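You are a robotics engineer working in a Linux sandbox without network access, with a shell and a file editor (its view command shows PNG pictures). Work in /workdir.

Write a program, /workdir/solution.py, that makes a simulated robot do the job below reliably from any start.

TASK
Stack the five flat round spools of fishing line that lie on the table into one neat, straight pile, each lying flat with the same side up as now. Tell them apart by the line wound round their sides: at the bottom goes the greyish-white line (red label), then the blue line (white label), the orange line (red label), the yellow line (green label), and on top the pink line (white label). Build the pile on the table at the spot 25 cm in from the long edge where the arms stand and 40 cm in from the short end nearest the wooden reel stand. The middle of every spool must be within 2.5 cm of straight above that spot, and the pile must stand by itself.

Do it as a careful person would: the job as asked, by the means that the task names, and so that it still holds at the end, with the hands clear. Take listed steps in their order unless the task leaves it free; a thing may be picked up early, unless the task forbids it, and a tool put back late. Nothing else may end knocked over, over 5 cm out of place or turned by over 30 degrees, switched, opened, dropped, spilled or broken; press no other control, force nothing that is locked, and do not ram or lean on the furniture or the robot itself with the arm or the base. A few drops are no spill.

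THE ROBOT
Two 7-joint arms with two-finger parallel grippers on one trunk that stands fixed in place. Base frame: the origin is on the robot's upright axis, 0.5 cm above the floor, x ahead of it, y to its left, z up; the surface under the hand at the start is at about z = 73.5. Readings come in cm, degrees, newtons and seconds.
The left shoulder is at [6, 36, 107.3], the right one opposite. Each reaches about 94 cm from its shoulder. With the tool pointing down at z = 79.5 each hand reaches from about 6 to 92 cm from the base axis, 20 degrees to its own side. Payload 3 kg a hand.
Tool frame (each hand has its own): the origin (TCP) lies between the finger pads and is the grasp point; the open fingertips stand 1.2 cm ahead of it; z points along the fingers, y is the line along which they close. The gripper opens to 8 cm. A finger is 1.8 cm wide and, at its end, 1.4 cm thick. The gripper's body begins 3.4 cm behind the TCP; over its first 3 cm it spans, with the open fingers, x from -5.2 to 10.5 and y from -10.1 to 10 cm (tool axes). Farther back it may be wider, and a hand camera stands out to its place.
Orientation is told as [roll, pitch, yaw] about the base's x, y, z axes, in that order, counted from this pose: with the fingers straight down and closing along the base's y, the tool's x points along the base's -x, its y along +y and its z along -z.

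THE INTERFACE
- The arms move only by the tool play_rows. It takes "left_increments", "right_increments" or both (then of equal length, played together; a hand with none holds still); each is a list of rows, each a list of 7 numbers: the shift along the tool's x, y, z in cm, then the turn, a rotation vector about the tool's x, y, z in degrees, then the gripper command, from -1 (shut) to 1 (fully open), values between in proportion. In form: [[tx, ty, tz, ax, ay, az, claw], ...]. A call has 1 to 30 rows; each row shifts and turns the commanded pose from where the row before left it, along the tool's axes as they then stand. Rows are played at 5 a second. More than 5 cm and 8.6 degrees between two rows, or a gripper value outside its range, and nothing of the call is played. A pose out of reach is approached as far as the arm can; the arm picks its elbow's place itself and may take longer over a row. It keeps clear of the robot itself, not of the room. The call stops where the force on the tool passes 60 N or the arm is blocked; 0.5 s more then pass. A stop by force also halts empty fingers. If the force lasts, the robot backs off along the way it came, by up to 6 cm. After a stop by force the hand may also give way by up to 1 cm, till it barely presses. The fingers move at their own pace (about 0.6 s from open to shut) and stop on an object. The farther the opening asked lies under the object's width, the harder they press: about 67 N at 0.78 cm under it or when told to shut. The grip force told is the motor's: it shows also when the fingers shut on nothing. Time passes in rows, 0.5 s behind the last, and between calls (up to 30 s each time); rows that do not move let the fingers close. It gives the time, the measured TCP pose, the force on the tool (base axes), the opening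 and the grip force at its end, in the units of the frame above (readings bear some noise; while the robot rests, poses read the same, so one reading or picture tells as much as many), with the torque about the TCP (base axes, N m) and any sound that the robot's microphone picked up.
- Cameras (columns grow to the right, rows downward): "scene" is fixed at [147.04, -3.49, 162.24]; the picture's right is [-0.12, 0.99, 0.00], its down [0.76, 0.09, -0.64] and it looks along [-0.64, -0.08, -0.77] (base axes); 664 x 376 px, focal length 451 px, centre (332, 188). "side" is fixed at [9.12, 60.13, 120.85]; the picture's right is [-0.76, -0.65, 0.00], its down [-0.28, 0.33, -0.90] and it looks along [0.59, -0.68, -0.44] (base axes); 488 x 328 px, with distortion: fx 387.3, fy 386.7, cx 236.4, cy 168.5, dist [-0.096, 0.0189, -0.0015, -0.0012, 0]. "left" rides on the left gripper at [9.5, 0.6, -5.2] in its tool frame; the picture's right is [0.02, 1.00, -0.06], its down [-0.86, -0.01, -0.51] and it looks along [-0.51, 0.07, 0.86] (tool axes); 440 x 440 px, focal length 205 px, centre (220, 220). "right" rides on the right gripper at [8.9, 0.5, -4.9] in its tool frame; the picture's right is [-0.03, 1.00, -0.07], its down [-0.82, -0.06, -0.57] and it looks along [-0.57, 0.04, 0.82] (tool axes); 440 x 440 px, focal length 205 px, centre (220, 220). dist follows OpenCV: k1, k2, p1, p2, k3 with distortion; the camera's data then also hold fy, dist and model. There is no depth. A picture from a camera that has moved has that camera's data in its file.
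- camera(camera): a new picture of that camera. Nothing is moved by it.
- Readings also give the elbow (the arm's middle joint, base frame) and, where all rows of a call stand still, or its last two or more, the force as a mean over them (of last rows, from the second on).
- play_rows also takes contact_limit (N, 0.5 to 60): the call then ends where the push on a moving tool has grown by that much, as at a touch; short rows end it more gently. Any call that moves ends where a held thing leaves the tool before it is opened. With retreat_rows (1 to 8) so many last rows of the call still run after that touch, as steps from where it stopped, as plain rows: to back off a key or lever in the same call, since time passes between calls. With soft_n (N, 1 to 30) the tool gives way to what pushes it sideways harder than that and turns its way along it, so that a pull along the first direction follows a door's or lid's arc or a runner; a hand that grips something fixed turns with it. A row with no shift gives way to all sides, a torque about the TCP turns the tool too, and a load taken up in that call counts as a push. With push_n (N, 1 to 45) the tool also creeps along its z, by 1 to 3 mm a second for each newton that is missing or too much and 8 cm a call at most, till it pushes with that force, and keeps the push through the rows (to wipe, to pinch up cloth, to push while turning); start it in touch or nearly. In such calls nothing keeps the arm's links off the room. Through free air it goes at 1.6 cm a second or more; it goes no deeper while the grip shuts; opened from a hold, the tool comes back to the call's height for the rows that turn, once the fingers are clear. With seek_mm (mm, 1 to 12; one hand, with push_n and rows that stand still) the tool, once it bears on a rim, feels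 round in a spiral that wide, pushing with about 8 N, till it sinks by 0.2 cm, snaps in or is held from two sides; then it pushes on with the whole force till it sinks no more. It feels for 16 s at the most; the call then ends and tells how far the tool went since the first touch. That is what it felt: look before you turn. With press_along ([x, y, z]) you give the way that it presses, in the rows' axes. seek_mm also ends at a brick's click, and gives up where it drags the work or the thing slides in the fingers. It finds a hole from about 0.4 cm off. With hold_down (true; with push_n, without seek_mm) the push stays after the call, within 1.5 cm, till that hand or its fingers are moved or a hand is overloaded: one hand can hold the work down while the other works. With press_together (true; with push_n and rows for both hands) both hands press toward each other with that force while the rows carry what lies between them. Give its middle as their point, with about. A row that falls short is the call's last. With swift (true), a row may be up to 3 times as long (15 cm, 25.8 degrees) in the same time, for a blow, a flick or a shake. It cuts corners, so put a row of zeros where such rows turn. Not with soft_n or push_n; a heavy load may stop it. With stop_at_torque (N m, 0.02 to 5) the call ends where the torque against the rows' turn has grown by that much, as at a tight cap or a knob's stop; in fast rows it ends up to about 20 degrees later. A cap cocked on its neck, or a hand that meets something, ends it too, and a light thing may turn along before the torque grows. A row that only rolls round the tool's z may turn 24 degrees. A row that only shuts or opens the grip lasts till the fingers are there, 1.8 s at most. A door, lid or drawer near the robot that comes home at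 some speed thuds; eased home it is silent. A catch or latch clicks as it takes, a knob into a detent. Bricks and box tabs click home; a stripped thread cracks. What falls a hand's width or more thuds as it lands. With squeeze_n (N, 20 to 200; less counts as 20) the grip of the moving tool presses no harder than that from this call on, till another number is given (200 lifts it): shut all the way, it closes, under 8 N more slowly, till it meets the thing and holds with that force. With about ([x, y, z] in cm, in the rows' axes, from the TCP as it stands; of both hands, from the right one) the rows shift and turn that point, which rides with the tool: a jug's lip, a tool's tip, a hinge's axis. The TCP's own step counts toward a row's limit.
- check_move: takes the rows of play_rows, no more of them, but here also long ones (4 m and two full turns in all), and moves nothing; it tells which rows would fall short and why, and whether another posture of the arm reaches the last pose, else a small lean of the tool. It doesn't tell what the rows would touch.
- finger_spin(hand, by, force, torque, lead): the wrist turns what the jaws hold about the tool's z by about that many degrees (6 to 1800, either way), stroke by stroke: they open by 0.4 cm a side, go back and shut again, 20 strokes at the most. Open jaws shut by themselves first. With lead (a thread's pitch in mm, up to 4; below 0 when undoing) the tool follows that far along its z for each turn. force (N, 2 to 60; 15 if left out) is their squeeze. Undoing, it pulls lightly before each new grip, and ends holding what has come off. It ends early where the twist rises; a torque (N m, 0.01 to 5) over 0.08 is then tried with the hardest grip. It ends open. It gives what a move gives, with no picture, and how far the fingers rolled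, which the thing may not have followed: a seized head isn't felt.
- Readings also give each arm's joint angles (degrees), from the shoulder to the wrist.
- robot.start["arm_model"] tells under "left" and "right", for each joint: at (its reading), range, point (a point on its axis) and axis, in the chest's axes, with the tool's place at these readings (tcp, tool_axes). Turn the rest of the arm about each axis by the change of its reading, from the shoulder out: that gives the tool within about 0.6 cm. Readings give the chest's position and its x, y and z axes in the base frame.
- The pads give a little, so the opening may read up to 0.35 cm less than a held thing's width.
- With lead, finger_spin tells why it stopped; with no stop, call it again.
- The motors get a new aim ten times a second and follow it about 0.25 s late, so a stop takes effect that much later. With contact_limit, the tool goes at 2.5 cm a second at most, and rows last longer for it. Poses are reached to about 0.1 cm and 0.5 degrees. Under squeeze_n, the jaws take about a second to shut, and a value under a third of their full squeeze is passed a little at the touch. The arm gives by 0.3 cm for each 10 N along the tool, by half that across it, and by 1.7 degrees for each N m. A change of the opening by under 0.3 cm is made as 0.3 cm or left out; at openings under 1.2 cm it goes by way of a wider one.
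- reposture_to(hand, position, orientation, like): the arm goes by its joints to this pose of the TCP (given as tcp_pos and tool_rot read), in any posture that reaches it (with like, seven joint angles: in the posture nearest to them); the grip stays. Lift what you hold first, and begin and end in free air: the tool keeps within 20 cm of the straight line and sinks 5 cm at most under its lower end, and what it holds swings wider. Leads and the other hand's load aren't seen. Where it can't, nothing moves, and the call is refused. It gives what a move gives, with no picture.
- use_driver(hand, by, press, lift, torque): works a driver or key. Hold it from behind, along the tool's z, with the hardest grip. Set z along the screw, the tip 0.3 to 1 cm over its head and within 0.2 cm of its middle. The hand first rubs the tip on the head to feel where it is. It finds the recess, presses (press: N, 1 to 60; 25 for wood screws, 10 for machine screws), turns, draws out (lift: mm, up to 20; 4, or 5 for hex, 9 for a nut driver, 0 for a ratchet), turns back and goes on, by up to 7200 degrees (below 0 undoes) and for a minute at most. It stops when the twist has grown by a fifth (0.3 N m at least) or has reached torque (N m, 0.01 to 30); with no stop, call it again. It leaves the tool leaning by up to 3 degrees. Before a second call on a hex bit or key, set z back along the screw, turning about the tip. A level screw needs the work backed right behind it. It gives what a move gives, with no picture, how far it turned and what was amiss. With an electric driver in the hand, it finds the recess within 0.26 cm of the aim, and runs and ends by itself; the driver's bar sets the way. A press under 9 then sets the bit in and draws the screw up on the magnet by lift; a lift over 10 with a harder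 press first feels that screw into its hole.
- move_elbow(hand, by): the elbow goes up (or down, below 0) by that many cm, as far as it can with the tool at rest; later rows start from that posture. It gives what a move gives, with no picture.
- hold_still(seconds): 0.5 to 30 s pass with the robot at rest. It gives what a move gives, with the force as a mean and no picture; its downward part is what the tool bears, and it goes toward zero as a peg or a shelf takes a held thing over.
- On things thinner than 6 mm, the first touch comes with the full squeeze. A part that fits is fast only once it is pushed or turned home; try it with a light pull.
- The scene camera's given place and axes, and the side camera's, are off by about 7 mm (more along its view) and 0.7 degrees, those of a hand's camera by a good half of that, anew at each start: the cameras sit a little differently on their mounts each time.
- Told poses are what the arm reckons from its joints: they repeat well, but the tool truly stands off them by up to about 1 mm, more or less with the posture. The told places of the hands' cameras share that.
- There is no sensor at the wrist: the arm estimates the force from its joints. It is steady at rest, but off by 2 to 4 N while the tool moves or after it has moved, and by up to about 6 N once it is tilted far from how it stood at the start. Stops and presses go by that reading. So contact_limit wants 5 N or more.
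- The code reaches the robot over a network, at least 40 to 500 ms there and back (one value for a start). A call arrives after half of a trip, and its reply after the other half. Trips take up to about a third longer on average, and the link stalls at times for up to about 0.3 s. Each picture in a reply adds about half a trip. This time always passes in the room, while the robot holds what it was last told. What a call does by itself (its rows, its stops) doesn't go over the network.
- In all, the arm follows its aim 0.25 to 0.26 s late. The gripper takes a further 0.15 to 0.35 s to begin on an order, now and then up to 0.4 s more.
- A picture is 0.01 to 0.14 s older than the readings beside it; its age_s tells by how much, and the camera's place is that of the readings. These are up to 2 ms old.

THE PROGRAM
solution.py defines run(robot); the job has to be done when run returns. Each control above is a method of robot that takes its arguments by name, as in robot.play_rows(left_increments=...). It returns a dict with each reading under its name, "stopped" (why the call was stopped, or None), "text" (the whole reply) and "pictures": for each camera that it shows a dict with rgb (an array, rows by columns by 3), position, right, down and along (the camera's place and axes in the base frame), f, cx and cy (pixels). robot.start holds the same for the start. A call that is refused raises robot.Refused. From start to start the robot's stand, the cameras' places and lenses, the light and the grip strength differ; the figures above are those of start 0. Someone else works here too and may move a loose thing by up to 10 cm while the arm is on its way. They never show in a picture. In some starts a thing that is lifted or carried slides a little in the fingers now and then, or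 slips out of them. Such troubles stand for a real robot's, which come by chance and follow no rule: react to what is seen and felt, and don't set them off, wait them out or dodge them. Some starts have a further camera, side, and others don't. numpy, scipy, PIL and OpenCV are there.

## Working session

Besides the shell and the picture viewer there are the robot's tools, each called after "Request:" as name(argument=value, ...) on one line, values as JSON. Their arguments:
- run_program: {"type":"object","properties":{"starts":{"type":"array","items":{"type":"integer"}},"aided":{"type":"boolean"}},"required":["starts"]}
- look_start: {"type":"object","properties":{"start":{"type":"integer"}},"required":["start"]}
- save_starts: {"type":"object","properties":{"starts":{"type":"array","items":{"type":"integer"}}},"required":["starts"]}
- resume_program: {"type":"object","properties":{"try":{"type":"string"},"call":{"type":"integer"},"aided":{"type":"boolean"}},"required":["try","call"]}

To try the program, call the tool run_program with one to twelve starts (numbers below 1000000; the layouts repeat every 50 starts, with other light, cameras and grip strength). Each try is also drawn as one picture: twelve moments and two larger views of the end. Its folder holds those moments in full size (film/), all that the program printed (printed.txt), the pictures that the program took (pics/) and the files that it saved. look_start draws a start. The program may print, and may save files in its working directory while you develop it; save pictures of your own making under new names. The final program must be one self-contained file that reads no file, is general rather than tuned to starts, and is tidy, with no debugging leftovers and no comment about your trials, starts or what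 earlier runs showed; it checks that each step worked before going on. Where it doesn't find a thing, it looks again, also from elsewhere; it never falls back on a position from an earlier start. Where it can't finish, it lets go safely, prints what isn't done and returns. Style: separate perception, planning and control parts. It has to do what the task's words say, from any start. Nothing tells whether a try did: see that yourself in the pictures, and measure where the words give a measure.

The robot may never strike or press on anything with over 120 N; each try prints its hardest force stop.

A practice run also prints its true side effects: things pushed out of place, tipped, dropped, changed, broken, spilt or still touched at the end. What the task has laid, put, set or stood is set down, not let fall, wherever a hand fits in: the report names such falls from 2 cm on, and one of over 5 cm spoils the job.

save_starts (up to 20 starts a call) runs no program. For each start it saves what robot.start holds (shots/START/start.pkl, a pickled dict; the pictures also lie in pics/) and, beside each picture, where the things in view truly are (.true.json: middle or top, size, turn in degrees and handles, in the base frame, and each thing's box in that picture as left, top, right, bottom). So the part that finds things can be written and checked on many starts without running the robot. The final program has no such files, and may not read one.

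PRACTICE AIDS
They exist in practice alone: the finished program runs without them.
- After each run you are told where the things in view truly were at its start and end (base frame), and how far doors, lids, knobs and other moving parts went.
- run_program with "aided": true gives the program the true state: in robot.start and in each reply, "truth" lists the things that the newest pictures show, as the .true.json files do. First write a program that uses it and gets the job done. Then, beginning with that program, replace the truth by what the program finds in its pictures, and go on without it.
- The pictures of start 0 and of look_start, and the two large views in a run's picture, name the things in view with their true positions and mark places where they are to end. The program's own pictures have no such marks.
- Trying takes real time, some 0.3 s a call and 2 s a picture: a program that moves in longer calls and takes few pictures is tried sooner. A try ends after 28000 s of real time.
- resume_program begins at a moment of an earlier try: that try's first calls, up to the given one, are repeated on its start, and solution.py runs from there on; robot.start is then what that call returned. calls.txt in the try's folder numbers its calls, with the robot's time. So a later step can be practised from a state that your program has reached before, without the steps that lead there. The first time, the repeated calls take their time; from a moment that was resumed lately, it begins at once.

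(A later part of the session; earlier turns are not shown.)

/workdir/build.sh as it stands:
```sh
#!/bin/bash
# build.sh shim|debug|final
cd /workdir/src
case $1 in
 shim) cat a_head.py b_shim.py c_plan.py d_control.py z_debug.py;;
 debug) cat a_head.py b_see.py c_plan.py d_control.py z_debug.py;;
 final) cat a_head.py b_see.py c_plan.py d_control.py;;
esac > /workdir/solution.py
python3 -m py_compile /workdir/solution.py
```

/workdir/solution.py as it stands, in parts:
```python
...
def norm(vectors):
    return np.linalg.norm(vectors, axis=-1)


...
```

Request:
run_program(starts=[138,139,140,141,142,143,144,145,147,148])

```text
start 138: the program ran to its end; ended at 432 s after 175 calls; force stops 0; side effects: none; picture: runs/031_start138/film.png
truly, at the start (base frame, cm): mono line spool middle [61.6, 18.2, 75.5], turned -100.0 degrees; right table end top [82.5, 2.2, 74.3], turned -86.0 degrees; mono line spool middle [59.2, 32.7, 75.5], turned -92.0 degrees; mono line spool middle [72.5, 22.2, 75.5], turned -74.0 degrees; braid line spool middle [60.3, -15.8, 75.5], turned -70.0 degrees; mono line spool middle [73.2, -14.3, 75.5], turned -74.0 degrees; take-up spool middle [71.1, 58.8, 82.7], turned -16.0 degrees; tackle box latch middle [82.5, -16.3, 77.3], turned to -0.0 degrees (shut 0.0, open 80.0); line guide middle [79.7, 62.7, 84.5], slid to 0.0 (shut -5.0, open 3.6); lid middle [90.9, 32.9, 90.3], turned 97.0 degrees; fishing float middle [85.3, -26.2, 76.3], turned -97.0 degrees; penetrating oil can middle [90.9, 32.9, 82.8], turned 97.0 degrees; small sinker middle [86.6, -9.1, 75.4], turned -1.0 degrees; tackle box lid middle [91.1, -17.3, 78.5], turned to -0.0 degrees (shut 0.0, open 115.0); counter wheel middle [91.1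, 56.5, 82.2], turned to -0.0 degrees (shut 0.0, open 360.0); fishing float middle [90.1, -24.5, 76.3], turned -97.0 degrees
truly, at the end (base frame, cm): mono line spool middle [67.3, 3.1, 75.5], turned -109.0 degrees; right table end top [82.5, 2.2, 74.3], turned -86.0 degrees; mono line spool middle [67.3, 3.1, 77.9], turned -90.0 degrees; mono line spool middle [67.1, 3.3, 80.3], turned -56.0 degrees; braid line spool middle [67.2, 3.2, 82.7], turned -70.0 degrees; mono line spool middle [67.3, 3.2, 85.1], turned -77.0 degrees; lid middle [90.9, 32.9, 90.3], turned 97.0 degrees; tackle box latch middle [82.5, -16.3, 77.3], turned to -0.0 degrees (shut 0.0, open 80.0)
truly, parts that move: tackle box latch turns from 0 (shut) to 80 (open) degrees: -0 at the start, -0 to -0 on the way, -0 at the end; line guide slides from -50 (shut) to 36 (open) mm: 0 at the start, 0 to 0 on the way, 0 at the end; tackle box lid turns from 0 (shut) to 115 (open) degrees: -0 at the start, -0 to -0 on the way, -0 at the end; counter wheel turns from 0 (shut) to 360 (open) degrees: -0 at the start, -0 to -0 on the way, -0 at the end; spool axle turns from 0 (shut) to 360 (open) degrees: 0 at the start, 0 to 0 on the way, 0 at the end; counter shoe slides from 0 (shut) to 40 (open) mm: 0 at the start, 0 to 0 on the way, 0 at the end; shoe lock screw turns from 0 (shut) to 180 (open) degrees: 0 at the start, 0 to 0 on the way, 0 at the end; reset button slides from 0 (shut) to 3 (open) mm: -0 at the start, -0 to -0 on the way, -0 at the end
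All five spools are stacked on the spot.

start 139: the program ran to its end; ended at 376 s after 162 calls; force stops 0; side effects: none; picture: runs/031_start139/film.png
truly, at the start (base frame, cm): mono line spool middle [64.4, 2.8, 75.1], turned -99.0 degrees; right table end top [82.4, -18.1, 73.9], turned -97.0 degrees; mono line spool middle [66.7, 14.9, 75.1], turned -111.0 degrees; mono line spool middle [78.3, 4.1, 75.1], turned -108.0 degrees; braid line spool middle [55.5, -31.5, 75.1], turned -90.0 degrees; mono line spool middle [69.4, -33.5, 75.1], turned -90.0 degrees; take-up spool middle [82.0, 39.6, 82.3], turned -27.0 degrees; lid middle [95.7, 20.0, 89.5], turned -53.0 degrees; penetrating oil can middle [95.7, 20.0, 82.2], turned -53.0 degrees; tackle box latch middle [79.7, -37.4, 76.9], turned to -0.0 degrees (shut 0.0, open 80.0); line guide middle [91.2, 41.8, 84.0], slid to 0.0 (shut -5.0, open 3.6); small sinker middle [83.7, -29.9, 74.9], turned 0.0 degrees; shoe lock screw middle [98.6, 32.6, 77.6], turned to 0.0 degrees (shut 0.0, open 180.0); fishing float middle [82.6, -47.4, 75.8], turned -97.0 degrees; counter wheel middle [101.3, 33.5, 81.7], turned to -0.0 degrees (shut 0.0, open 360.0); reset button middle [101.2, 36.6, 83.3], slid to -0.0 (shut 0.0, open 0.3)
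truly, at the end (base frame, cm): mono line spool middle [67.9, -14.0, 75.1], turned -111.0 degrees; right table end top [82.4, -18.1, 73.9], turned -97.0 degrees; mono line spool middle [67.9, -14.1, 77.5], turned -131.0 degrees; mono line spool middle [67.9, -14.1, 79.9], turned -131.0 degrees; braid line spool middle [67.8, -14.1, 82.3], turned -101.0 degrees; mono line spool middle [67.6, -14.1, 84.7], turned -121.0 degrees; tackle box latch middle [79.7, -37.4, 76.9], turned to -0.0 degrees (shut 0.0, open 80.0); small sinker middle [83.7, -29.9, 74.9], turned 0.0 degrees
truly, parts that move: tackle box latch turns from 0 (shut) to 80 (open) degrees: -0 at the start, -0 to -0 on the way, -0 at the end; line guide slides from -50 (shut) to 36 (open) mm: 0 at the start, 0 to 0 on the way, 0 at the end; shoe lock screw turns from 0 (shut) to 180 (open) degrees: 0 at the start, 0 to 0 on the way, 0 at the end; counter wheel turns from 0 (shut) to 360 (open) degrees: -0 at the start, -0 to -0 on the way, -0 at the end; reset button slides from 0 (shut) to 3 (open) mm: -0 at the start, -0 to -0 on the way, -0 at the end; tackle box lid turns from 0 (shut) to 115 (open) degrees: -0 at the start, -0 to -0 on the way, -0 at the end; spool axle turns from 0 (shut) to 360 (open) degrees: 0 at the start, 0 to 0 on the way, 0 at the end; motor shaft turns from 0 (shut) to 360 (open) degrees: -0 at the start, -0 to -0 on the way, -0 at the end
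All five spools are stacked on the spot.

start 140: the program ran to its end; ended at 467 s after 188 calls; force stops 0; side effects: none; picture: runs/031_start140/film.png
truly, at the start (base frame, cm): mono line spool middle [65.6, 6.5, 76.0], turned -88.0 degrees; right table end top [83.8, -12.1, 74.8], turned -94.0 degrees; mono line spool middle [65.2, 21.3, 76.0], turned -111.0 degrees; mono line spool middle [78.4, 10.0, 76.0], turned -106.0 degrees; braid line spool middle [59.2, -25.7, 76.0], turned -112.0 degrees; mono line spool middle [72.6, -28.6, 76.0], turned -75.0 degrees; lid middle [81.7, 31.8, 89.7], turned -43.0 degrees; penetrating oil can middle [81.7, 31.8, 82.7], turned -43.0 degrees; take-up spool middle [80.5, 45.4, 83.2], turned -24.0 degrees; tackle box latch middle [81.2, -33.7, 78.0], turned to -0.0 degrees (shut 0.0, open 80.0)
truly, at the end (base frame, cm): mono line spool middle [69.0, -8.7, 76.0], turned -100.0 degrees; right table end top [83.8, -12.1, 74.8], turned -94.0 degrees; mono line spool middle [69.1, -8.8, 78.4], turned -111.0 degrees; mono line spool middle [69.2, -8.8, 80.8], turned -107.0 degrees; braid line spool middle [69.1, -8.8, 83.2], turned -110.0 degrees; mono line spool middle [68.9, -9.0, 85.6], turned -75.0 degrees; lid middle [81.7, 31.8, 89.7], turned -43.0 degrees; tackle box latch middle [81.2, -33.7, 78.0], turned to -0.0 degrees (shut 0.0, open 80.0); penetrating oil can middle [81.7, 31.8, 82.7], turned -43.0 degrees; small sinker middle [85.3, -25.9, 75.9], turned 1.0 degrees
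truly, parts that move: tackle box latch turns from 0 (shut) to 80 (open) degrees: -0 at the start, -0 to -0 on the way, -0 at the end; tackle box lid turns from 0 (shut) to 115 (open) degrees: -0 at the start, -0 to -0 on the way, -0 at the end; line guide slides from -50 (shut) to 36 (open) mm: 0 at the start, 0 to 0 on the way, 0 at the end; spool axle turns from 0 (shut) to 360 (open) degrees: 0 at the start, 0 to 0 on the way, 0 at the end; motor shaft turns from 0 (shut) to 360 (open) degrees: -0 at the start, -0 to -0 on the way, -0 at the end; counter wheel turns from 0 (shut) to 360 (open) degrees: -0 at the start, -0 to -0 on the way, -0 at the end; counter shoe slides from 0 (shut) to 40 (open) mm: 0 at the start, 0 to 0 on the way, 0 at the end; shoe lock screw turns from 0 (shut) to 180 (open) degrees: 0 at the start, 0 to 0 on the way, 0 at the end
Looking again: the arms cannot carry the pink spool that way
All five spools are stacked on the spot.

start 141: the program ran to its end; ended at 498 s after 183 calls; force stops 0; side effects: none; picture: runs/031_start141/film.png
truly, at the start (base frame, cm): mono line spool middle [63.4, 15.5, 75.1], turned -87.0 degrees; right table end top [83.7, -2.7, 73.9], turned -88.0 degrees; mono line spool middle [63.3, 26.8, 75.1], turned -107.0 degrees; mono line spool middle [73.5, 19.1, 75.1], turned -102.0 degrees; braid line spool middle [59.9, -18.5, 75.1], turned -72.0 degrees; mono line spool middle [75.5, -19.0, 75.1], turned -105.0 degrees; lid middle [63.2, 45.4, 88.5], turned 95.0 degrees; penetrating oil can middle [63.2, 45.4, 81.6], turned 95.0 degrees; take-up spool middle [74.3, 54.2, 82.3], turned -18.0 degrees; tackle box latch middle [83.9, -22.2, 77.0], turned to -0.0 degrees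 (shut 0.0, open 80.0); line guide middle [83.1, 57.8, 84.1], slid to 0.0 (shut -5.0, open 3.6); big sinker middle [82.8, 1.8, 74.8], turned -84.0 degrees; small sinker middle [86.7, -14.2, 75.0], turned 9.0 degrees; counter wheel middle [94.3, 51.2, 81.7], turned to -0.0 degrees (shut 0.0, open 360.0); big sinker middle [84.0, -2.1, 74.8], turned -90.0 degrees; counter shoe middle [93.5, 51.8, 78.5], slid to 0.0 (shut 0.0, open 4.0)
truly, at the end (base frame, cm): mono line spool middle [68.6, -1.2, 75.1], turned -117.0 degrees; right table end top [83.7, -2.7, 73.9], turned -88.0 degrees; mono line spool middle [68.7, -1.2, 77.5], turned -115.0 degrees; mono line spool middle [68.7, -1.3, 79.9], turned -101.0 degrees; braid line spool middle [68.7, -1.3, 82.3], turned -73.0 degrees; mono line spool middle [68.6, -1.4, 84.7], turned -123.0 degrees; lid middle [63.2, 45.4, 88.5], turned 95.0 degrees; tackle box latch middle [83.9, -22.2, 77.0], turned to -0.0 degrees (shut 0.0, open 80.0); penetrating oil can middle [63.2, 45.4, 81.6], turned 95.0 degrees
truly, parts that move: tackle box latch turns from 0 (shut) to 80 (open) degrees: -0 at the start, -0 to -0 on the way, -0 at the end; line guide slides from -50 (shut) to 36 (open) mm: 0 at the start, 0 to 0 on the way, 0 at the end; counter wheel turns from 0 (shut) to 360 (open) degrees: -0 at the start, -0 to -0 on the way, -0 at the end; counter shoe slides from 0 (shut) to 40 (open) mm: 0 at the start, 0 to 0 on the way, 0 at the end; tackle box lid turns from 0 (shut) to 115 (open) degrees: -0 at the start, -0 to -0 on the way, -0 at the end; spool axle turns from 0 (shut) to 360 (open) degrees: 0 at the start, 0 to 0 on the way, 0 at the end; motor shaft turns from 0 (shut) to 360 (open) degrees: -0 at the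 start, -0 to -0 on the way, -0 at the end; shoe lock screw turns from 0 (shut) to 180 (open) degrees: 0 at the start, 0 to 0 on the way, 0 at the end
Looking again: the fingers did not meet the surface
All five spools are stacked on the spot.

start 142: the program ran to its end; ended at 418 s after 164 calls; force stops 0; side effects: none; picture: runs/031_start142/film.png
truly, at the start (base frame, cm): mono line spool middle [60.9, 10.5, 76.0], turned -107.0 degrees; right table end top [80.7, -7.4, 74.8], turned -91.0 degrees; mono line spool middle [60.9, 24.9, 76.0], turned -100.0 degrees; mono line spool middle [74.1, 13.7, 76.0], turned -86.0 degrees; braid line spool middle [55.4, -22.6, 76.0], turned -84.0 degrees; mono line spool middle [71.6, -23.5, 76.0], turned -109.0 degrees; lid middle [64.6, 42.6, 95.8], turned -168.0 degrees; water bottle middle [64.6, 42.6, 85.4], turned -168.0 degrees; take-up spool middle [74.8, 49.9, 83.2], turned -22.0 degrees; motor shaft middle [76.6, 54.3, 83.2], turned to -0.0 degrees (shut 0.0, open 360.0); line guide middle [83.8, 53.0, 84.9], slid to 0.0 (shut -5.0, open 3.6); tackle box latch middle [79.5, -26.9, 77.9], turned to -0.0 degrees (shut 0.0, open 80.0); shoe lock screw middle [92.1, 44.5, 78.5], turned to 0.0 degrees (shut 0.0, open 180.0); small sinker middle [82.9, -18.9, 75.9], turned 4.0 degrees; counter wheel middle [94.6, 45.7, 82.6], turned to -0.0 degrees (shut 0.0, open 360.0); fishing float middle [83.5, -37.0, 76.7], turned -91.0 degrees
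truly, at the end (base frame, cm): mono line spool middle [65.9, -4.9, 76.0], turned -89.0 degrees; right table end top [80.7, -7.4, 74.8], turned -91.0 degrees; mono line spool middle [66.0, -5.0, 78.4], turned -90.0 degrees; mono line spool middle [66.0, -5.1, 80.8], turned -86.0 degrees; braid line spool middle [66.0, -4.8, 83.2], turned -85.0 degrees; mono line spool middle [66.1, -5.0, 85.6], turned -127.0 degrees; lid middle [64.6, 42.6, 95.8], turned -168.0 degrees; tackle box latch middle [79.5, -26.9, 77.9], turned to -0.0 degrees (shut 0.0, open 80.0); water bottle middle [64.6, 42.6, 85.4], turned -168.0 degrees
truly, parts that move: motor shaft turns from 0 (shut) to 360 (open) degrees: -0 at the start, -0 to -0 on the way, -0 at the end; line guide slides from -50 (shut) to 36 (open) mm: 0 at the start, 0 to 0 on the way, 0 at the end; tackle box latch turns from 0 (shut) to 80 (open) degrees: -0 at the start, -0 to -0 on the way, -0 at the end; shoe lock screw turns from 0 (shut) to 180 (open) degrees: 0 at the start, 0 to 0 on the way, 0 at the end; counter wheel turns from 0 (shut) to 360 (open) degrees: -0 at the start, -0 to -0 on the way, -0 at the end; tackle box lid turns from 0 (shut) to 115 (open) degrees: -0 at the start, -0 to -0 on the way, -0 at the end; spool axle turns from 0 (shut) to 360 (open) degrees: 0 at the start, 0 to 0 on the way, 0 at the end; counter shoe slides from 0 (shut) to 40 (open) mm: 0 at the start, 0 to 0 on the way, 0 at the end
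All five spools are stacked on the spot.

start 143: the program ran to its end; ended at 701 s after 296 calls; force stops 0; side effects: none; picture: runs/031_start143/film.png
truly, at the start (base frame, cm): mono line spool middle [58.1, 4.9, 75.1], turned -84.0 degrees; right table end top [75.2, -16.4, 73.9], turned -97.0 degrees; mono line spool middle [59.1, 15.5, 75.1], turned -85.0 degrees; mono line spool middle [69.9, 5.6, 75.1], turned -113.0 degrees; braid line spool middle [48.4, -29.7, 75.1], turned -81.0 degrees; mono line spool middle [64.2, -30.4, 75.1], turned -82.0 degrees; lid middle [47.7, 32.4, 94.9], turned -165.0 degrees; lid middle [88.6, 6.9, 89.5], turned -56.0 degrees; water bottle middle [47.7, 32.4, 84.5], turned -165.0 degrees; penetrating oil can middle [88.6, 6.9, 82.1], turned -56.0 degrees; big sinker middle [75.0, -11.8, 74.8], turned -93.0 degrees; take-up spool middle [74.7, 41.3, 82.3], turned -27.0 degrees; big sinker middle [75.6, -15.8, 74.8], turned -99.0 degrees; tackle box latch middle [72.1, -35.7, 77.0], turned to -0.0 degrees (shut 0.0, open 80.0); line guide middle [83.9, 43.5, 84.0], slid to 0.0 (shut -5.0, open 3.6); shoe lock screw middle [91.3, 34.3, 77.6], turned to 0.0 degrees (shut 0.0, open 180.0)
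truly, at the end (base frame, cm): mono line spool middle [60.7, -12.5, 75.1], turned -105.0 degrees; right table end top [75.2, -16.4, 73.9], turned -97.0 degrees; mono line spool middle [60.5, -12.6, 77.5], turned -100.0 degrees; mono line spool middle [60.6, -12.5, 79.9], turned -82.0 degrees; braid line spool middle [60.5, -12.5, 82.3], turned -79.0 degrees; mono line spool middle [60.4, -12.5, 84.7], turned -62.0 degrees; lid middle [47.7, 32.4, 94.9], turned -165.0 degrees; water bottle middle [47.7, 32.4, 84.5], turned -165.0 degrees; tackle box latch middle [72.1, -35.7, 77.0], turned to -0.0 degrees (shut 0.0, open 80.0); lid middle [88.6, 6.9, 89.5], turned -56.0 degrees; small sinker middle [76.2, -28.0, 75.0], turned 1.0 degrees
truly, parts that move: tackle box latch turns from 0 (shut) to 80 (open) degrees: -0 at the start, -0 to -0 on the way, -0 at the end; line guide slides from -50 (shut) to 36 (open) mm: 0 at the start, 0 to 0 on the way, 0 at the end; shoe lock screw turns from 0 (shut) to 180 (open) degrees: 0 at the start, 0 to 0 on the way, 0 at the end; tackle box lid turns from 0 (shut) to 115 (open) degrees: -0 at the start, -0 to -0 on the way, -0 at the end; motor shaft turns from 0 (shut) to 360 (open) degrees: -0 at the start, -0 to -0 on the way, -0 at the end; spool axle turns from 0 (shut) to 360 (open) degrees: 0 at the start, 0 to 0 on the way, 0 at the end; counter wheel turns from 0 (shut) to 360 (open) degrees: -0 at the start, -0 to -0 on the way, -0 at the end; reset button slides from 0 (shut) to 3 (open) mm: -0 at the start, -0 to -0 on the way, -0 at the end
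Looking again: the arms cannot carry the yellow spool that way
Looking again: the arms cannot carry the yellow spool that way
Looking again: the arms cannot carry the yellow spool that way
All five spools are stacked on the spot.

start 144: the program ran to its end; ended at 416 s after 173 calls; force stops 0; side effects: none; picture: runs/031_start144/film.png
truly, at the start (base frame, cm): mono line spool middle [59.5, 14.6, 74.3], turned -93.0 degrees; right table end top [78.9, -5.0, 73.1], turned -93.0 degrees; mono line spool middle [61.6, 26.2, 74.3], turned -77.0 degrees; mono line spool middle [73.5, 17.3, 74.3], turned -105.0 degrees; braid line spool middle [54.5, -18.4, 74.3], turned -95.0 degrees; mono line spool middle [67.8, -21.5, 74.3], turned -81.0 degrees; lid middle [54.6, 45.1, 87.3], turned 29.0 degrees; tackle box latch middle [77.3, -24.4, 76.2], turned to -0.0 degrees (shut 0.0, open 80.0); penetrating oil can middle [54.6, 45.1, 80.6], turned 29.0 degrees; small sinker middle [80.9, -16.6, 74.2], turned 4.0 degrees; tackle box lid middle [86.3, -24.7, 77.4], turned to -0.0 degrees (shut 0.0, open 115.0); fishing float middle [81.0, -34.3, 75.0], turned -93.0 degrees; small sinker middle [84.6, -16.8, 74.2], turned -3.0 degrees; tackle box middle [86.4, -24.9, 75.1], turned -93.0 degrees; fishing float middle [85.8, -32.3, 75.0], turned -93.0 degrees; big sinker middle [79.3, -4.4, 74.0], turned -96.0 degrees
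truly, at the end (base frame, cm): mono line spool middle [64.2, -2.0, 74.3], turned -89.0 degrees; right table end top [78.9, -5.0, 73.1], turned -93.0 degrees; mono line spool middle [64.1, -1.9, 76.7], turned -75.0 degrees; mono line spool middle [63.8, -1.8, 79.1], turned -86.0 degrees; braid line spool middle [65.5, -1.5, 81.5], turned -97.0 degrees; mono line spool middle [64.0, -2.0, 83.9], turned -102.0 degrees; lid middle [54.6, 45.1, 87.3], turned 29.0 degrees; lid middle [93.6, 19.3, 94.1], turned -29.0 degrees; tackle box latch middle [77.3, -24.4, 76.2], turned to -0.0 degrees (shut 0.0, open 80.0); penetrating oil can middle [54.6, 45.1, 80.6], turned 29.0 degrees
truly, parts that move: tackle box latch turns from 0 (shut) to 80 (open) degrees: -0 at the start, -0 to -0 on the way, -0 at the end; tackle box lid turns from 0 (shut) to 115 (open) degrees: -0 at the start, -0 to -0 on the way, -0 at the end; line guide slides from -50 (shut) to 36 (open) mm: 0 at the start, 0 to 0 on the way, 0 at the end; spool axle turns from 0 (shut) to 360 (open) degrees: 0 at the start, 0 to 0 on the way, 0 at the end; motor shaft turns from 0 (shut) to 360 (open) degrees: -0 at the start, -0 to -0 on the way, -0 at the end; shoe lock screw turns from 0 (shut) to 180 (open) degrees: 0 at the start, 0 to 0 on the way, 0 at the end; counter wheel turns from 0 (shut) to 360 (open) degrees: -0 at the start, -0 to -0 on the way, -0 at the end; counter shoe slides from 0 (shut) to 40 (open) mm: 0 at the start, 0 to 0 on the way, 0 at the end
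Looking again: the fingers did not meet the surface
All five spools are stacked on the spot.

start 145: the program ran to its end; ended at 399 s after 173 calls; force stops 0; side effects: none; picture: runs/031_start145/film.png
truly, at the start (base frame, cm): mono line spool middle [60.9, 18.5, 74.9], turned -73.0 degrees; right table end top [81.3, -0.5, 73.7], turned -89.0 degrees; mono line spool middle [61.4, 30.3, 74.9], turned -78.0 degrees; mono line spool middle [73.9, 20.5, 74.9], turned -79.0 degrees; braid line spool middle [56.7, -17.3, 74.9], turned -71.0 degrees; mono line spool middle [70.2, -17.1, 74.9], turned -71.0 degrees; lid middle [79.6, 39.6, 89.9], turned 54.0 degrees; penetrating oil can middle [79.6, 39.6, 82.3], turned 54.0 degrees; lid middle [87.3, 11.4, 94.7], turned -171.0 degrees; tackle box latch middle [80.3, -23.9, 76.7], turned to -0.0 degrees (shut 0.0, open 80.0); take-up spool middle [72.7, 56.6, 82.1], turned -19.0 degrees; water bottle middle [87.3, 11.4, 84.4], turned -171.0 degrees
truly, at the end (base frame, cm): mono line spool middle [65.8, 1.1, 74.9], turned -87.0 degrees; right table end top [81.3, -0.5, 73.7], turned -89.0 degrees; mono line spool middle [65.8, 1.7, 77.3], turned -93.0 degrees; mono line spool middle [66.1, 1.2, 79.7], turned -68.0 degrees; braid line spool middle [66.1, 1.2, 82.1], turned -81.0 degrees; mono line spool middle [65.7, 1.1, 84.5], turned -91.0 degrees; lid middle [87.3, 11.4, 94.7], turned -171.0 degrees; lid middle [79.6, 39.6, 89.9], turned 54.0 degrees; tackle box latch middle [80.3, -23.9, 76.7], turned to -0.0 degrees (shut 0.0, open 80.0); water bottle middle [87.3, 11.4, 84.4], turned -171.0 degrees; penetrating oil can middle [79.6, 39.6, 82.3], turned 54.0 degrees
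truly, parts that move: tackle box latch turns from 0 (shut) to 80 (open) degrees: -0 at the start, -0 to -0 on the way, -0 at the end; tackle box lid turns from 0 (shut) to 115 (open) degrees: -0 at the start, -0 to -0 on the way, -0 at the end; line guide slides from -50 (shut) to 36 (open) mm: 0 at the start, 0 to 0 on the way, 0 at the end; spool axle turns from 0 (shut) to 360 (open) degrees: 0 at the start, 0 to 0 on the way, 0 at the end; motor shaft turns from 0 (shut) to 360 (open) degrees: -0 at the start, -0 to -0 on the way, -0 at the end; reset button slides from 0 (shut) to 3 (open) mm: -0 at the start, -0 to -0 on the way, -0 at the end; shoe lock screw turns from 0 (shut) to 180 (open) degrees: 0 at the start, 0 to 0 on the way, 0 at the end; counter wheel turns from 0 (shut) to 360 (open) degrees: -0 at the start, -0 to -0 on the way, -0 at the end
Looking again: the blue spool slipped out
All five spools are stacked on the spot.

start 147: the program ran to its end; ended at 638 s after 273 calls; force stops 0; side effects: none; picture: runs/031_start147/film.png
truly, at the start (base frame, cm): mono line spool middle [62.4, 17.8, 75.1], turned -91.0 degrees; right table end top [82.1, 1.6, 73.9], turned -87.0 degrees; mono line spool middle [61.4, 31.9, 75.1], turned -99.0 degrees; mono line spool middle [71.7, 23.7, 75.1], turned -99.0 degrees; braid line spool middle [59.2, -14.7, 75.1], turned -104.0 degrees; mono line spool middle [73.3, -14.6, 75.1], turned -102.0 degrees; lid middle [76.4, 42.5, 90.3], turned 146.0 degrees; penetrating oil can middle [76.4, 42.5, 82.5], turned 146.0 degrees; tackle box latch middle [81.1, -21.9, 76.9], turned to -0.0 degrees (shut 0.0, open 80.0); take-up spool middle [72.0, 58.4, 82.3], turned -17.0 degrees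; small sinker middle [83.1, -13.9, 74.9], turned 14.0 degrees; tackle box lid middle [89.7, -20.6, 78.0], turned to -0.0 degrees (shut 0.0, open 115.0); motor shaft middle [73.4, 62.8, 82.3], turned to -0.0 degrees (shut 0.0, open 360.0); fishing float middle [86.3, -30.7, 75.8], turned -83.0 degrees; small sinker middle [86.6, -13.4, 74.9], turned 8.0 degrees; tackle box middle [89.8, -20.8, 75.8], turned -83.0 degrees
truly, at the end (base frame, cm): mono line spool middle [66.8, 2.9, 75.1], turned -138.0 degrees; right table end top [82.1, 1.6, 73.9], turned -87.0 degrees; mono line spool middle [66.9, 2.9, 77.5], turned -135.0 degrees; mono line spool middle [66.9, 2.9, 79.9], turned -97.0 degrees; braid line spool middle [67.1, 2.9, 82.3], turned -107.0 degrees; mono line spool middle [66.8, 2.9, 84.7], turned -121.0 degrees; lid middle [76.4, 42.5, 90.3], turned 146.0 degrees; lid middle [93.1, 27.8, 94.9], turned -122.0 degrees; penetrating oil can middle [76.4, 42.5, 82.5], turned 146.0 degrees; tackle box latch middle [81.1, -21.9, 76.9], turned to -0.0 degrees (shut 0.0, open 80.0)
truly, parts that move: tackle box latch turns from 0 (shut) to 80 (open) degrees: -0 at the start, -0 to -0 on the way, -0 at the end; tackle box lid turns from 0 (shut) to 115 (open) degrees: -0 at the start, -0 to -0 on the way, -0 at the end; motor shaft turns from 0 (shut) to 360 (open) degrees: -0 at the start, -0 to -0 on the way, -0 at the end; line guide slides from -50 (shut) to 36 (open) mm: 0 at the start, 0 to 0 on the way, 0 at the end; spool axle turns from 0 (shut) to 360 (open) degrees: 0 at the start, 0 to 0 on the way, 0 at the end; shoe lock screw turns from 0 (shut) to 180 (open) degrees: 0 at the start, 0 to 0 on the way, 0 at the end; counter shoe slides from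 0 (shut) to 40 (open) mm: 0 at the start, 0 to 0 on the way, 0 at the end; counter wheel turns from 0 (shut) to 360 (open) degrees: -0 at the start, -0 to -0 on the way, -0 at the end
Looking again: the fingers did not meet the surface
All five spools are stacked on the spot.

start 148: the program ran to its end; ended at 404 s after 175 calls; force stops 0; side effects: none; picture: runs/031_start148/film.png
truly, at the start (base frame, cm): mono line spool middle [61.5, 16.3, 75.7], turned -83.0 degrees; right table end top [81.1, -1.4, 74.5], turned -88.0 degrees; mono line spool middle [61.0, 28.7, 75.7], turned -76.0 degrees; mono line spool middle [72.8, 19.5, 75.7], turned -78.0 degrees; braid line spool middle [56.1, -18.0, 75.7], turned -89.0 degrees; mono line spool middle [71.7, -16.6, 75.7], turned -100.0 degrees; take-up spool middle [72.2, 55.6, 82.9], turned -19.0 degrees; tackle box latch middle [78.3, -21.2, 77.4], turned to -0.0 degrees (shut 0.0, open 80.0); line guide middle [81.0, 59.2, 84.6], slid to 0.0 (shut -5.0, open 3.6); fishing float middle [80.9, -30.9, 76.4], turned -98.0 degrees; tackle box lid middle [86.8, -22.2, 78.5], turned to -0.0 degrees (shut 0.0, open 115.0); small sinker middle [82.3, -14.1, 75.5], turned -1.0 degrees; fishing float middle [85.6, -29.3, 76.4], turned -98.0 degrees; shoe lock screw middle [89.7, 51.1, 78.2], turned to 0.0 degrees (shut 0.0, open 180.0); lid middle [91.3, 16.1, 95.5], turned -1.0 degrees; tackle box middle [86.8, -22.4, 76.3], turned -98.0 degrees
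truly, at the end (base frame, cm): mono line spool middle [65.9, 0.3, 75.7], turned -104.0 degrees; right table end top [81.1, -1.4, 74.5], turned -88.0 degrees; mono line spool middle [65.9, 0.2, 78.1], turned -94.0 degrees; mono line spool middle [65.9, 0.4, 80.5], turned -55.0 degrees; braid line spool middle [66.0, 0.2, 82.9], turned -90.0 degrees; mono line spool middle [65.9, 0.2, 85.3], turned -112.0 degrees; lid middle [91.3, 16.1, 95.5], turned -1.0 degrees; tackle box latch middle [78.3, -21.2, 77.4], turned to -0.0 degrees (shut 0.0, open 80.0)
truly, parts that move: tackle box latch turns from 0 (shut) to 80 (open) degrees: -0 at the start, -0 to -0 on the way, -0 at the end; line guide slides from -50 (shut) to 36 (open) mm: 0 at the start, 0 to 0 on the way, 0 at the end; tackle box lid turns from 0 (shut) to 115 (open) degrees: -0 at the start, -0 to -0 on the way, -0 at the end; shoe lock screw turns from 0 (shut) to 180 (open) degrees: 0 at the start, 0 to 0 on the way, 0 at the end; spool axle turns from 0 (shut) to 360 (open) degrees: 0 at the start, 0 to 0 on the way, 0 at the end; counter wheel turns from 0 (shut) to 360 (open) degrees: -0 at the start, -0 to -0 on the way, -0 at the end; motor shaft turns from 0 (shut) to 360 (open) degrees: -0 at the start, -0 to -0 on the way, -0 at the end; reset button slides from 0 (shut) to 3 (open) mm: -0 at the start, -0 to -0 on the way, -0 at the end
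All five spools are stacked on the spot.
```

```bash
cd /workdir && cp solution.py solution_031.py && rm -rf src_031 && cp -r src src_031
ls runs/031_start145; python3 - <<'E'
import numpy as np
D={138:([82.5,2.2],-86,[[67.3,3.1],[67.3,3.1],[67.1,3.3],[67.2,3.2],[67.3,3.2]]),
139:([82.4,-18.1],-97,[[67.9,-14],[67.9,-14.1],[67.9,-14.1],[67.8,-14.1],[67.6,-14.1]]),
140:([83.8,-12.1],-94,[[69,-8.7],[69.1,-8.8],[69.2,-8.8],[69.1,-8.8],[68.9,-9]]),
141:([83.7,-2.7],-88,[[68.6,-1.2],[68.7,-1.2],[68.7,-1.3],[68.7,-1.3],[68.6,-1.4]]),
142:([80.7,-7.4],-91,[[65.9,-4.9],[66,-5],[66,-5.1],[66,-4.8],[66.1,-5]]),
143:([75.2,-16.4],-97,[[60.7,-12.5],[60.5,-12.6],[60.6,-12.5],[60.5,-12.5],[60.4,-12.5]]),
144:([78.9,-5],-93,[[64.2,-2],[64.1,-1.9],[63.8,-1.8],[65.5,-1.5],[64,-2]]),
145:([81.3,-.5],-89,[[65.8,1.1],[65.8,1.7],[66.1,1.2],[66.1,1.2],[65.7,1.1]]),
147:([82.1,1.6],-87,[[66.8,2.9],[66.9,2.9],[66.9,2.9],[67.1,2.9],[66.8,2.9]]),
148:([81.1,-1.4],-88,[[65.9,.3],[65.9,.2],[65.9,.4],[66,.2],[65.9,.2]])}
h=lambda a:np.array([np.cos(np.radians(a)),np.sin(np.radians(a))])
for k,(t,y,P) in D.items():
    g=t-15*h(y+90)+2*h(y+180); print(k,np.linalg.norm(P-g,axis=1).round(2))
E
cut -c1-260 runs/031_start145/calls.txt | sed -n 55,100p
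```

```text
calls.txt
film
film.png
pics
printed.txt
solution.py
138 [0.11 0.11 0.33 0.2  0.11]
139 [0.32 0.24 0.24 0.19 0.24]
140 [0.36 0.29 0.34 0.29 0.1 ]
141 [0.05 0.07 0.1  0.1  0.18]
142 [0.29 0.3  0.27 0.43 0.39]
143 [0.17 0.06 0.1  0.1  0.18]
144 [0.28 0.33 0.47 1.64 0.22]
145 [0.49 0.66 0.17 0.17 0.58]
147 [0.23 0.15 0.15 0.12 0.23]
148 [0.26 0.19 0.35 0.13 0.19]
55 122.6 s play_rows
56 123.6 s play_rows
57 126.2 s play_rows
58 127.3 s play_rows
59 129.9 s play_rows
60 131.9 s play_rows
61 134.5 s play_rows
62 136.8 s play_rows
63 136.9 s camera
64 137.0 s camera
65 144.5 s play_rows
66 149.6 s play_rows
67 149.7 s camera
68 154.7 s play_rows
69 156.6 s play_rows
70 159.7 s play_rows
71 160.4 s play_rows
72 163.4 s play_rows
73 165.8 s play_rows
74 169.2 s play_rows
75 169.2 s camera
76 169.4 s camera
77 172.7 s play_rows
78 180.7 s play_rows
79 180.8 s camera
80 180.9 s camera
81 181.0 s check_move
82 185.1 s play_rows
83 188.3 s play_rows
84 191.2 s play_rows
85 192.3 s play_rows
86 194.3 s play_rows
87 200.3 s play_rows
88 202.2 s play_rows
89 204.4 s play_rows
90 206.6 s play_rows
91 206.7 s camera
92 206.8 s camera
93 209.8 s reposture_to
94 216.1 s play_rows
95 221.2 s play_rows
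96 221.3 s camera
97 226.3 s play_rows
98 228.2 s play_rows
99 231.3 s play_rows
100 232.1 s play_rows
```

View /workdir/runs/031_start144/film.png

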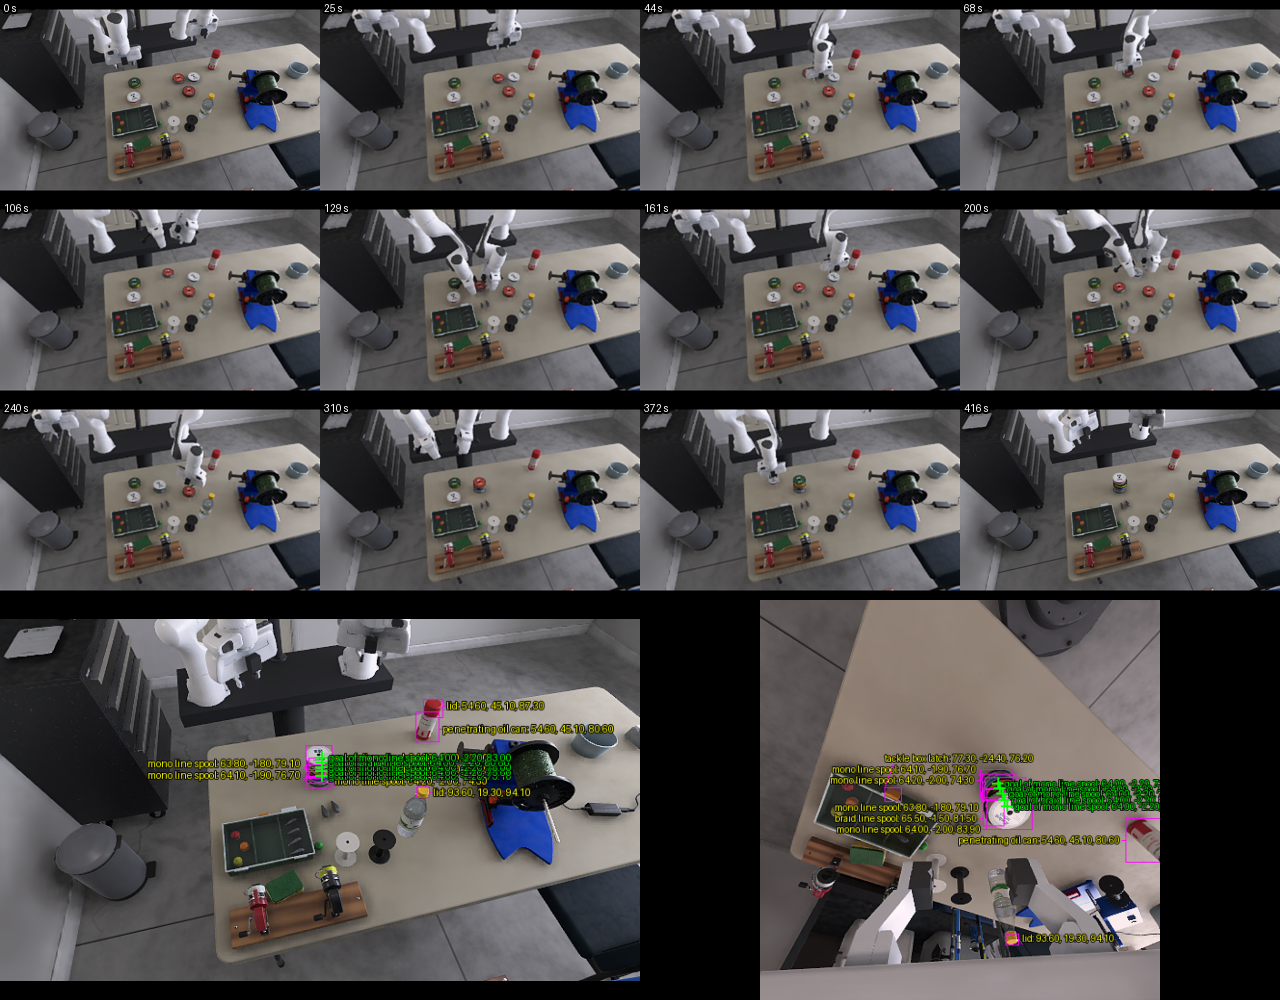

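```bash
cd /workdir && ./build.sh debug && ls runs | tail -3
```

```text
031_start145
031_start147
031_start148
```

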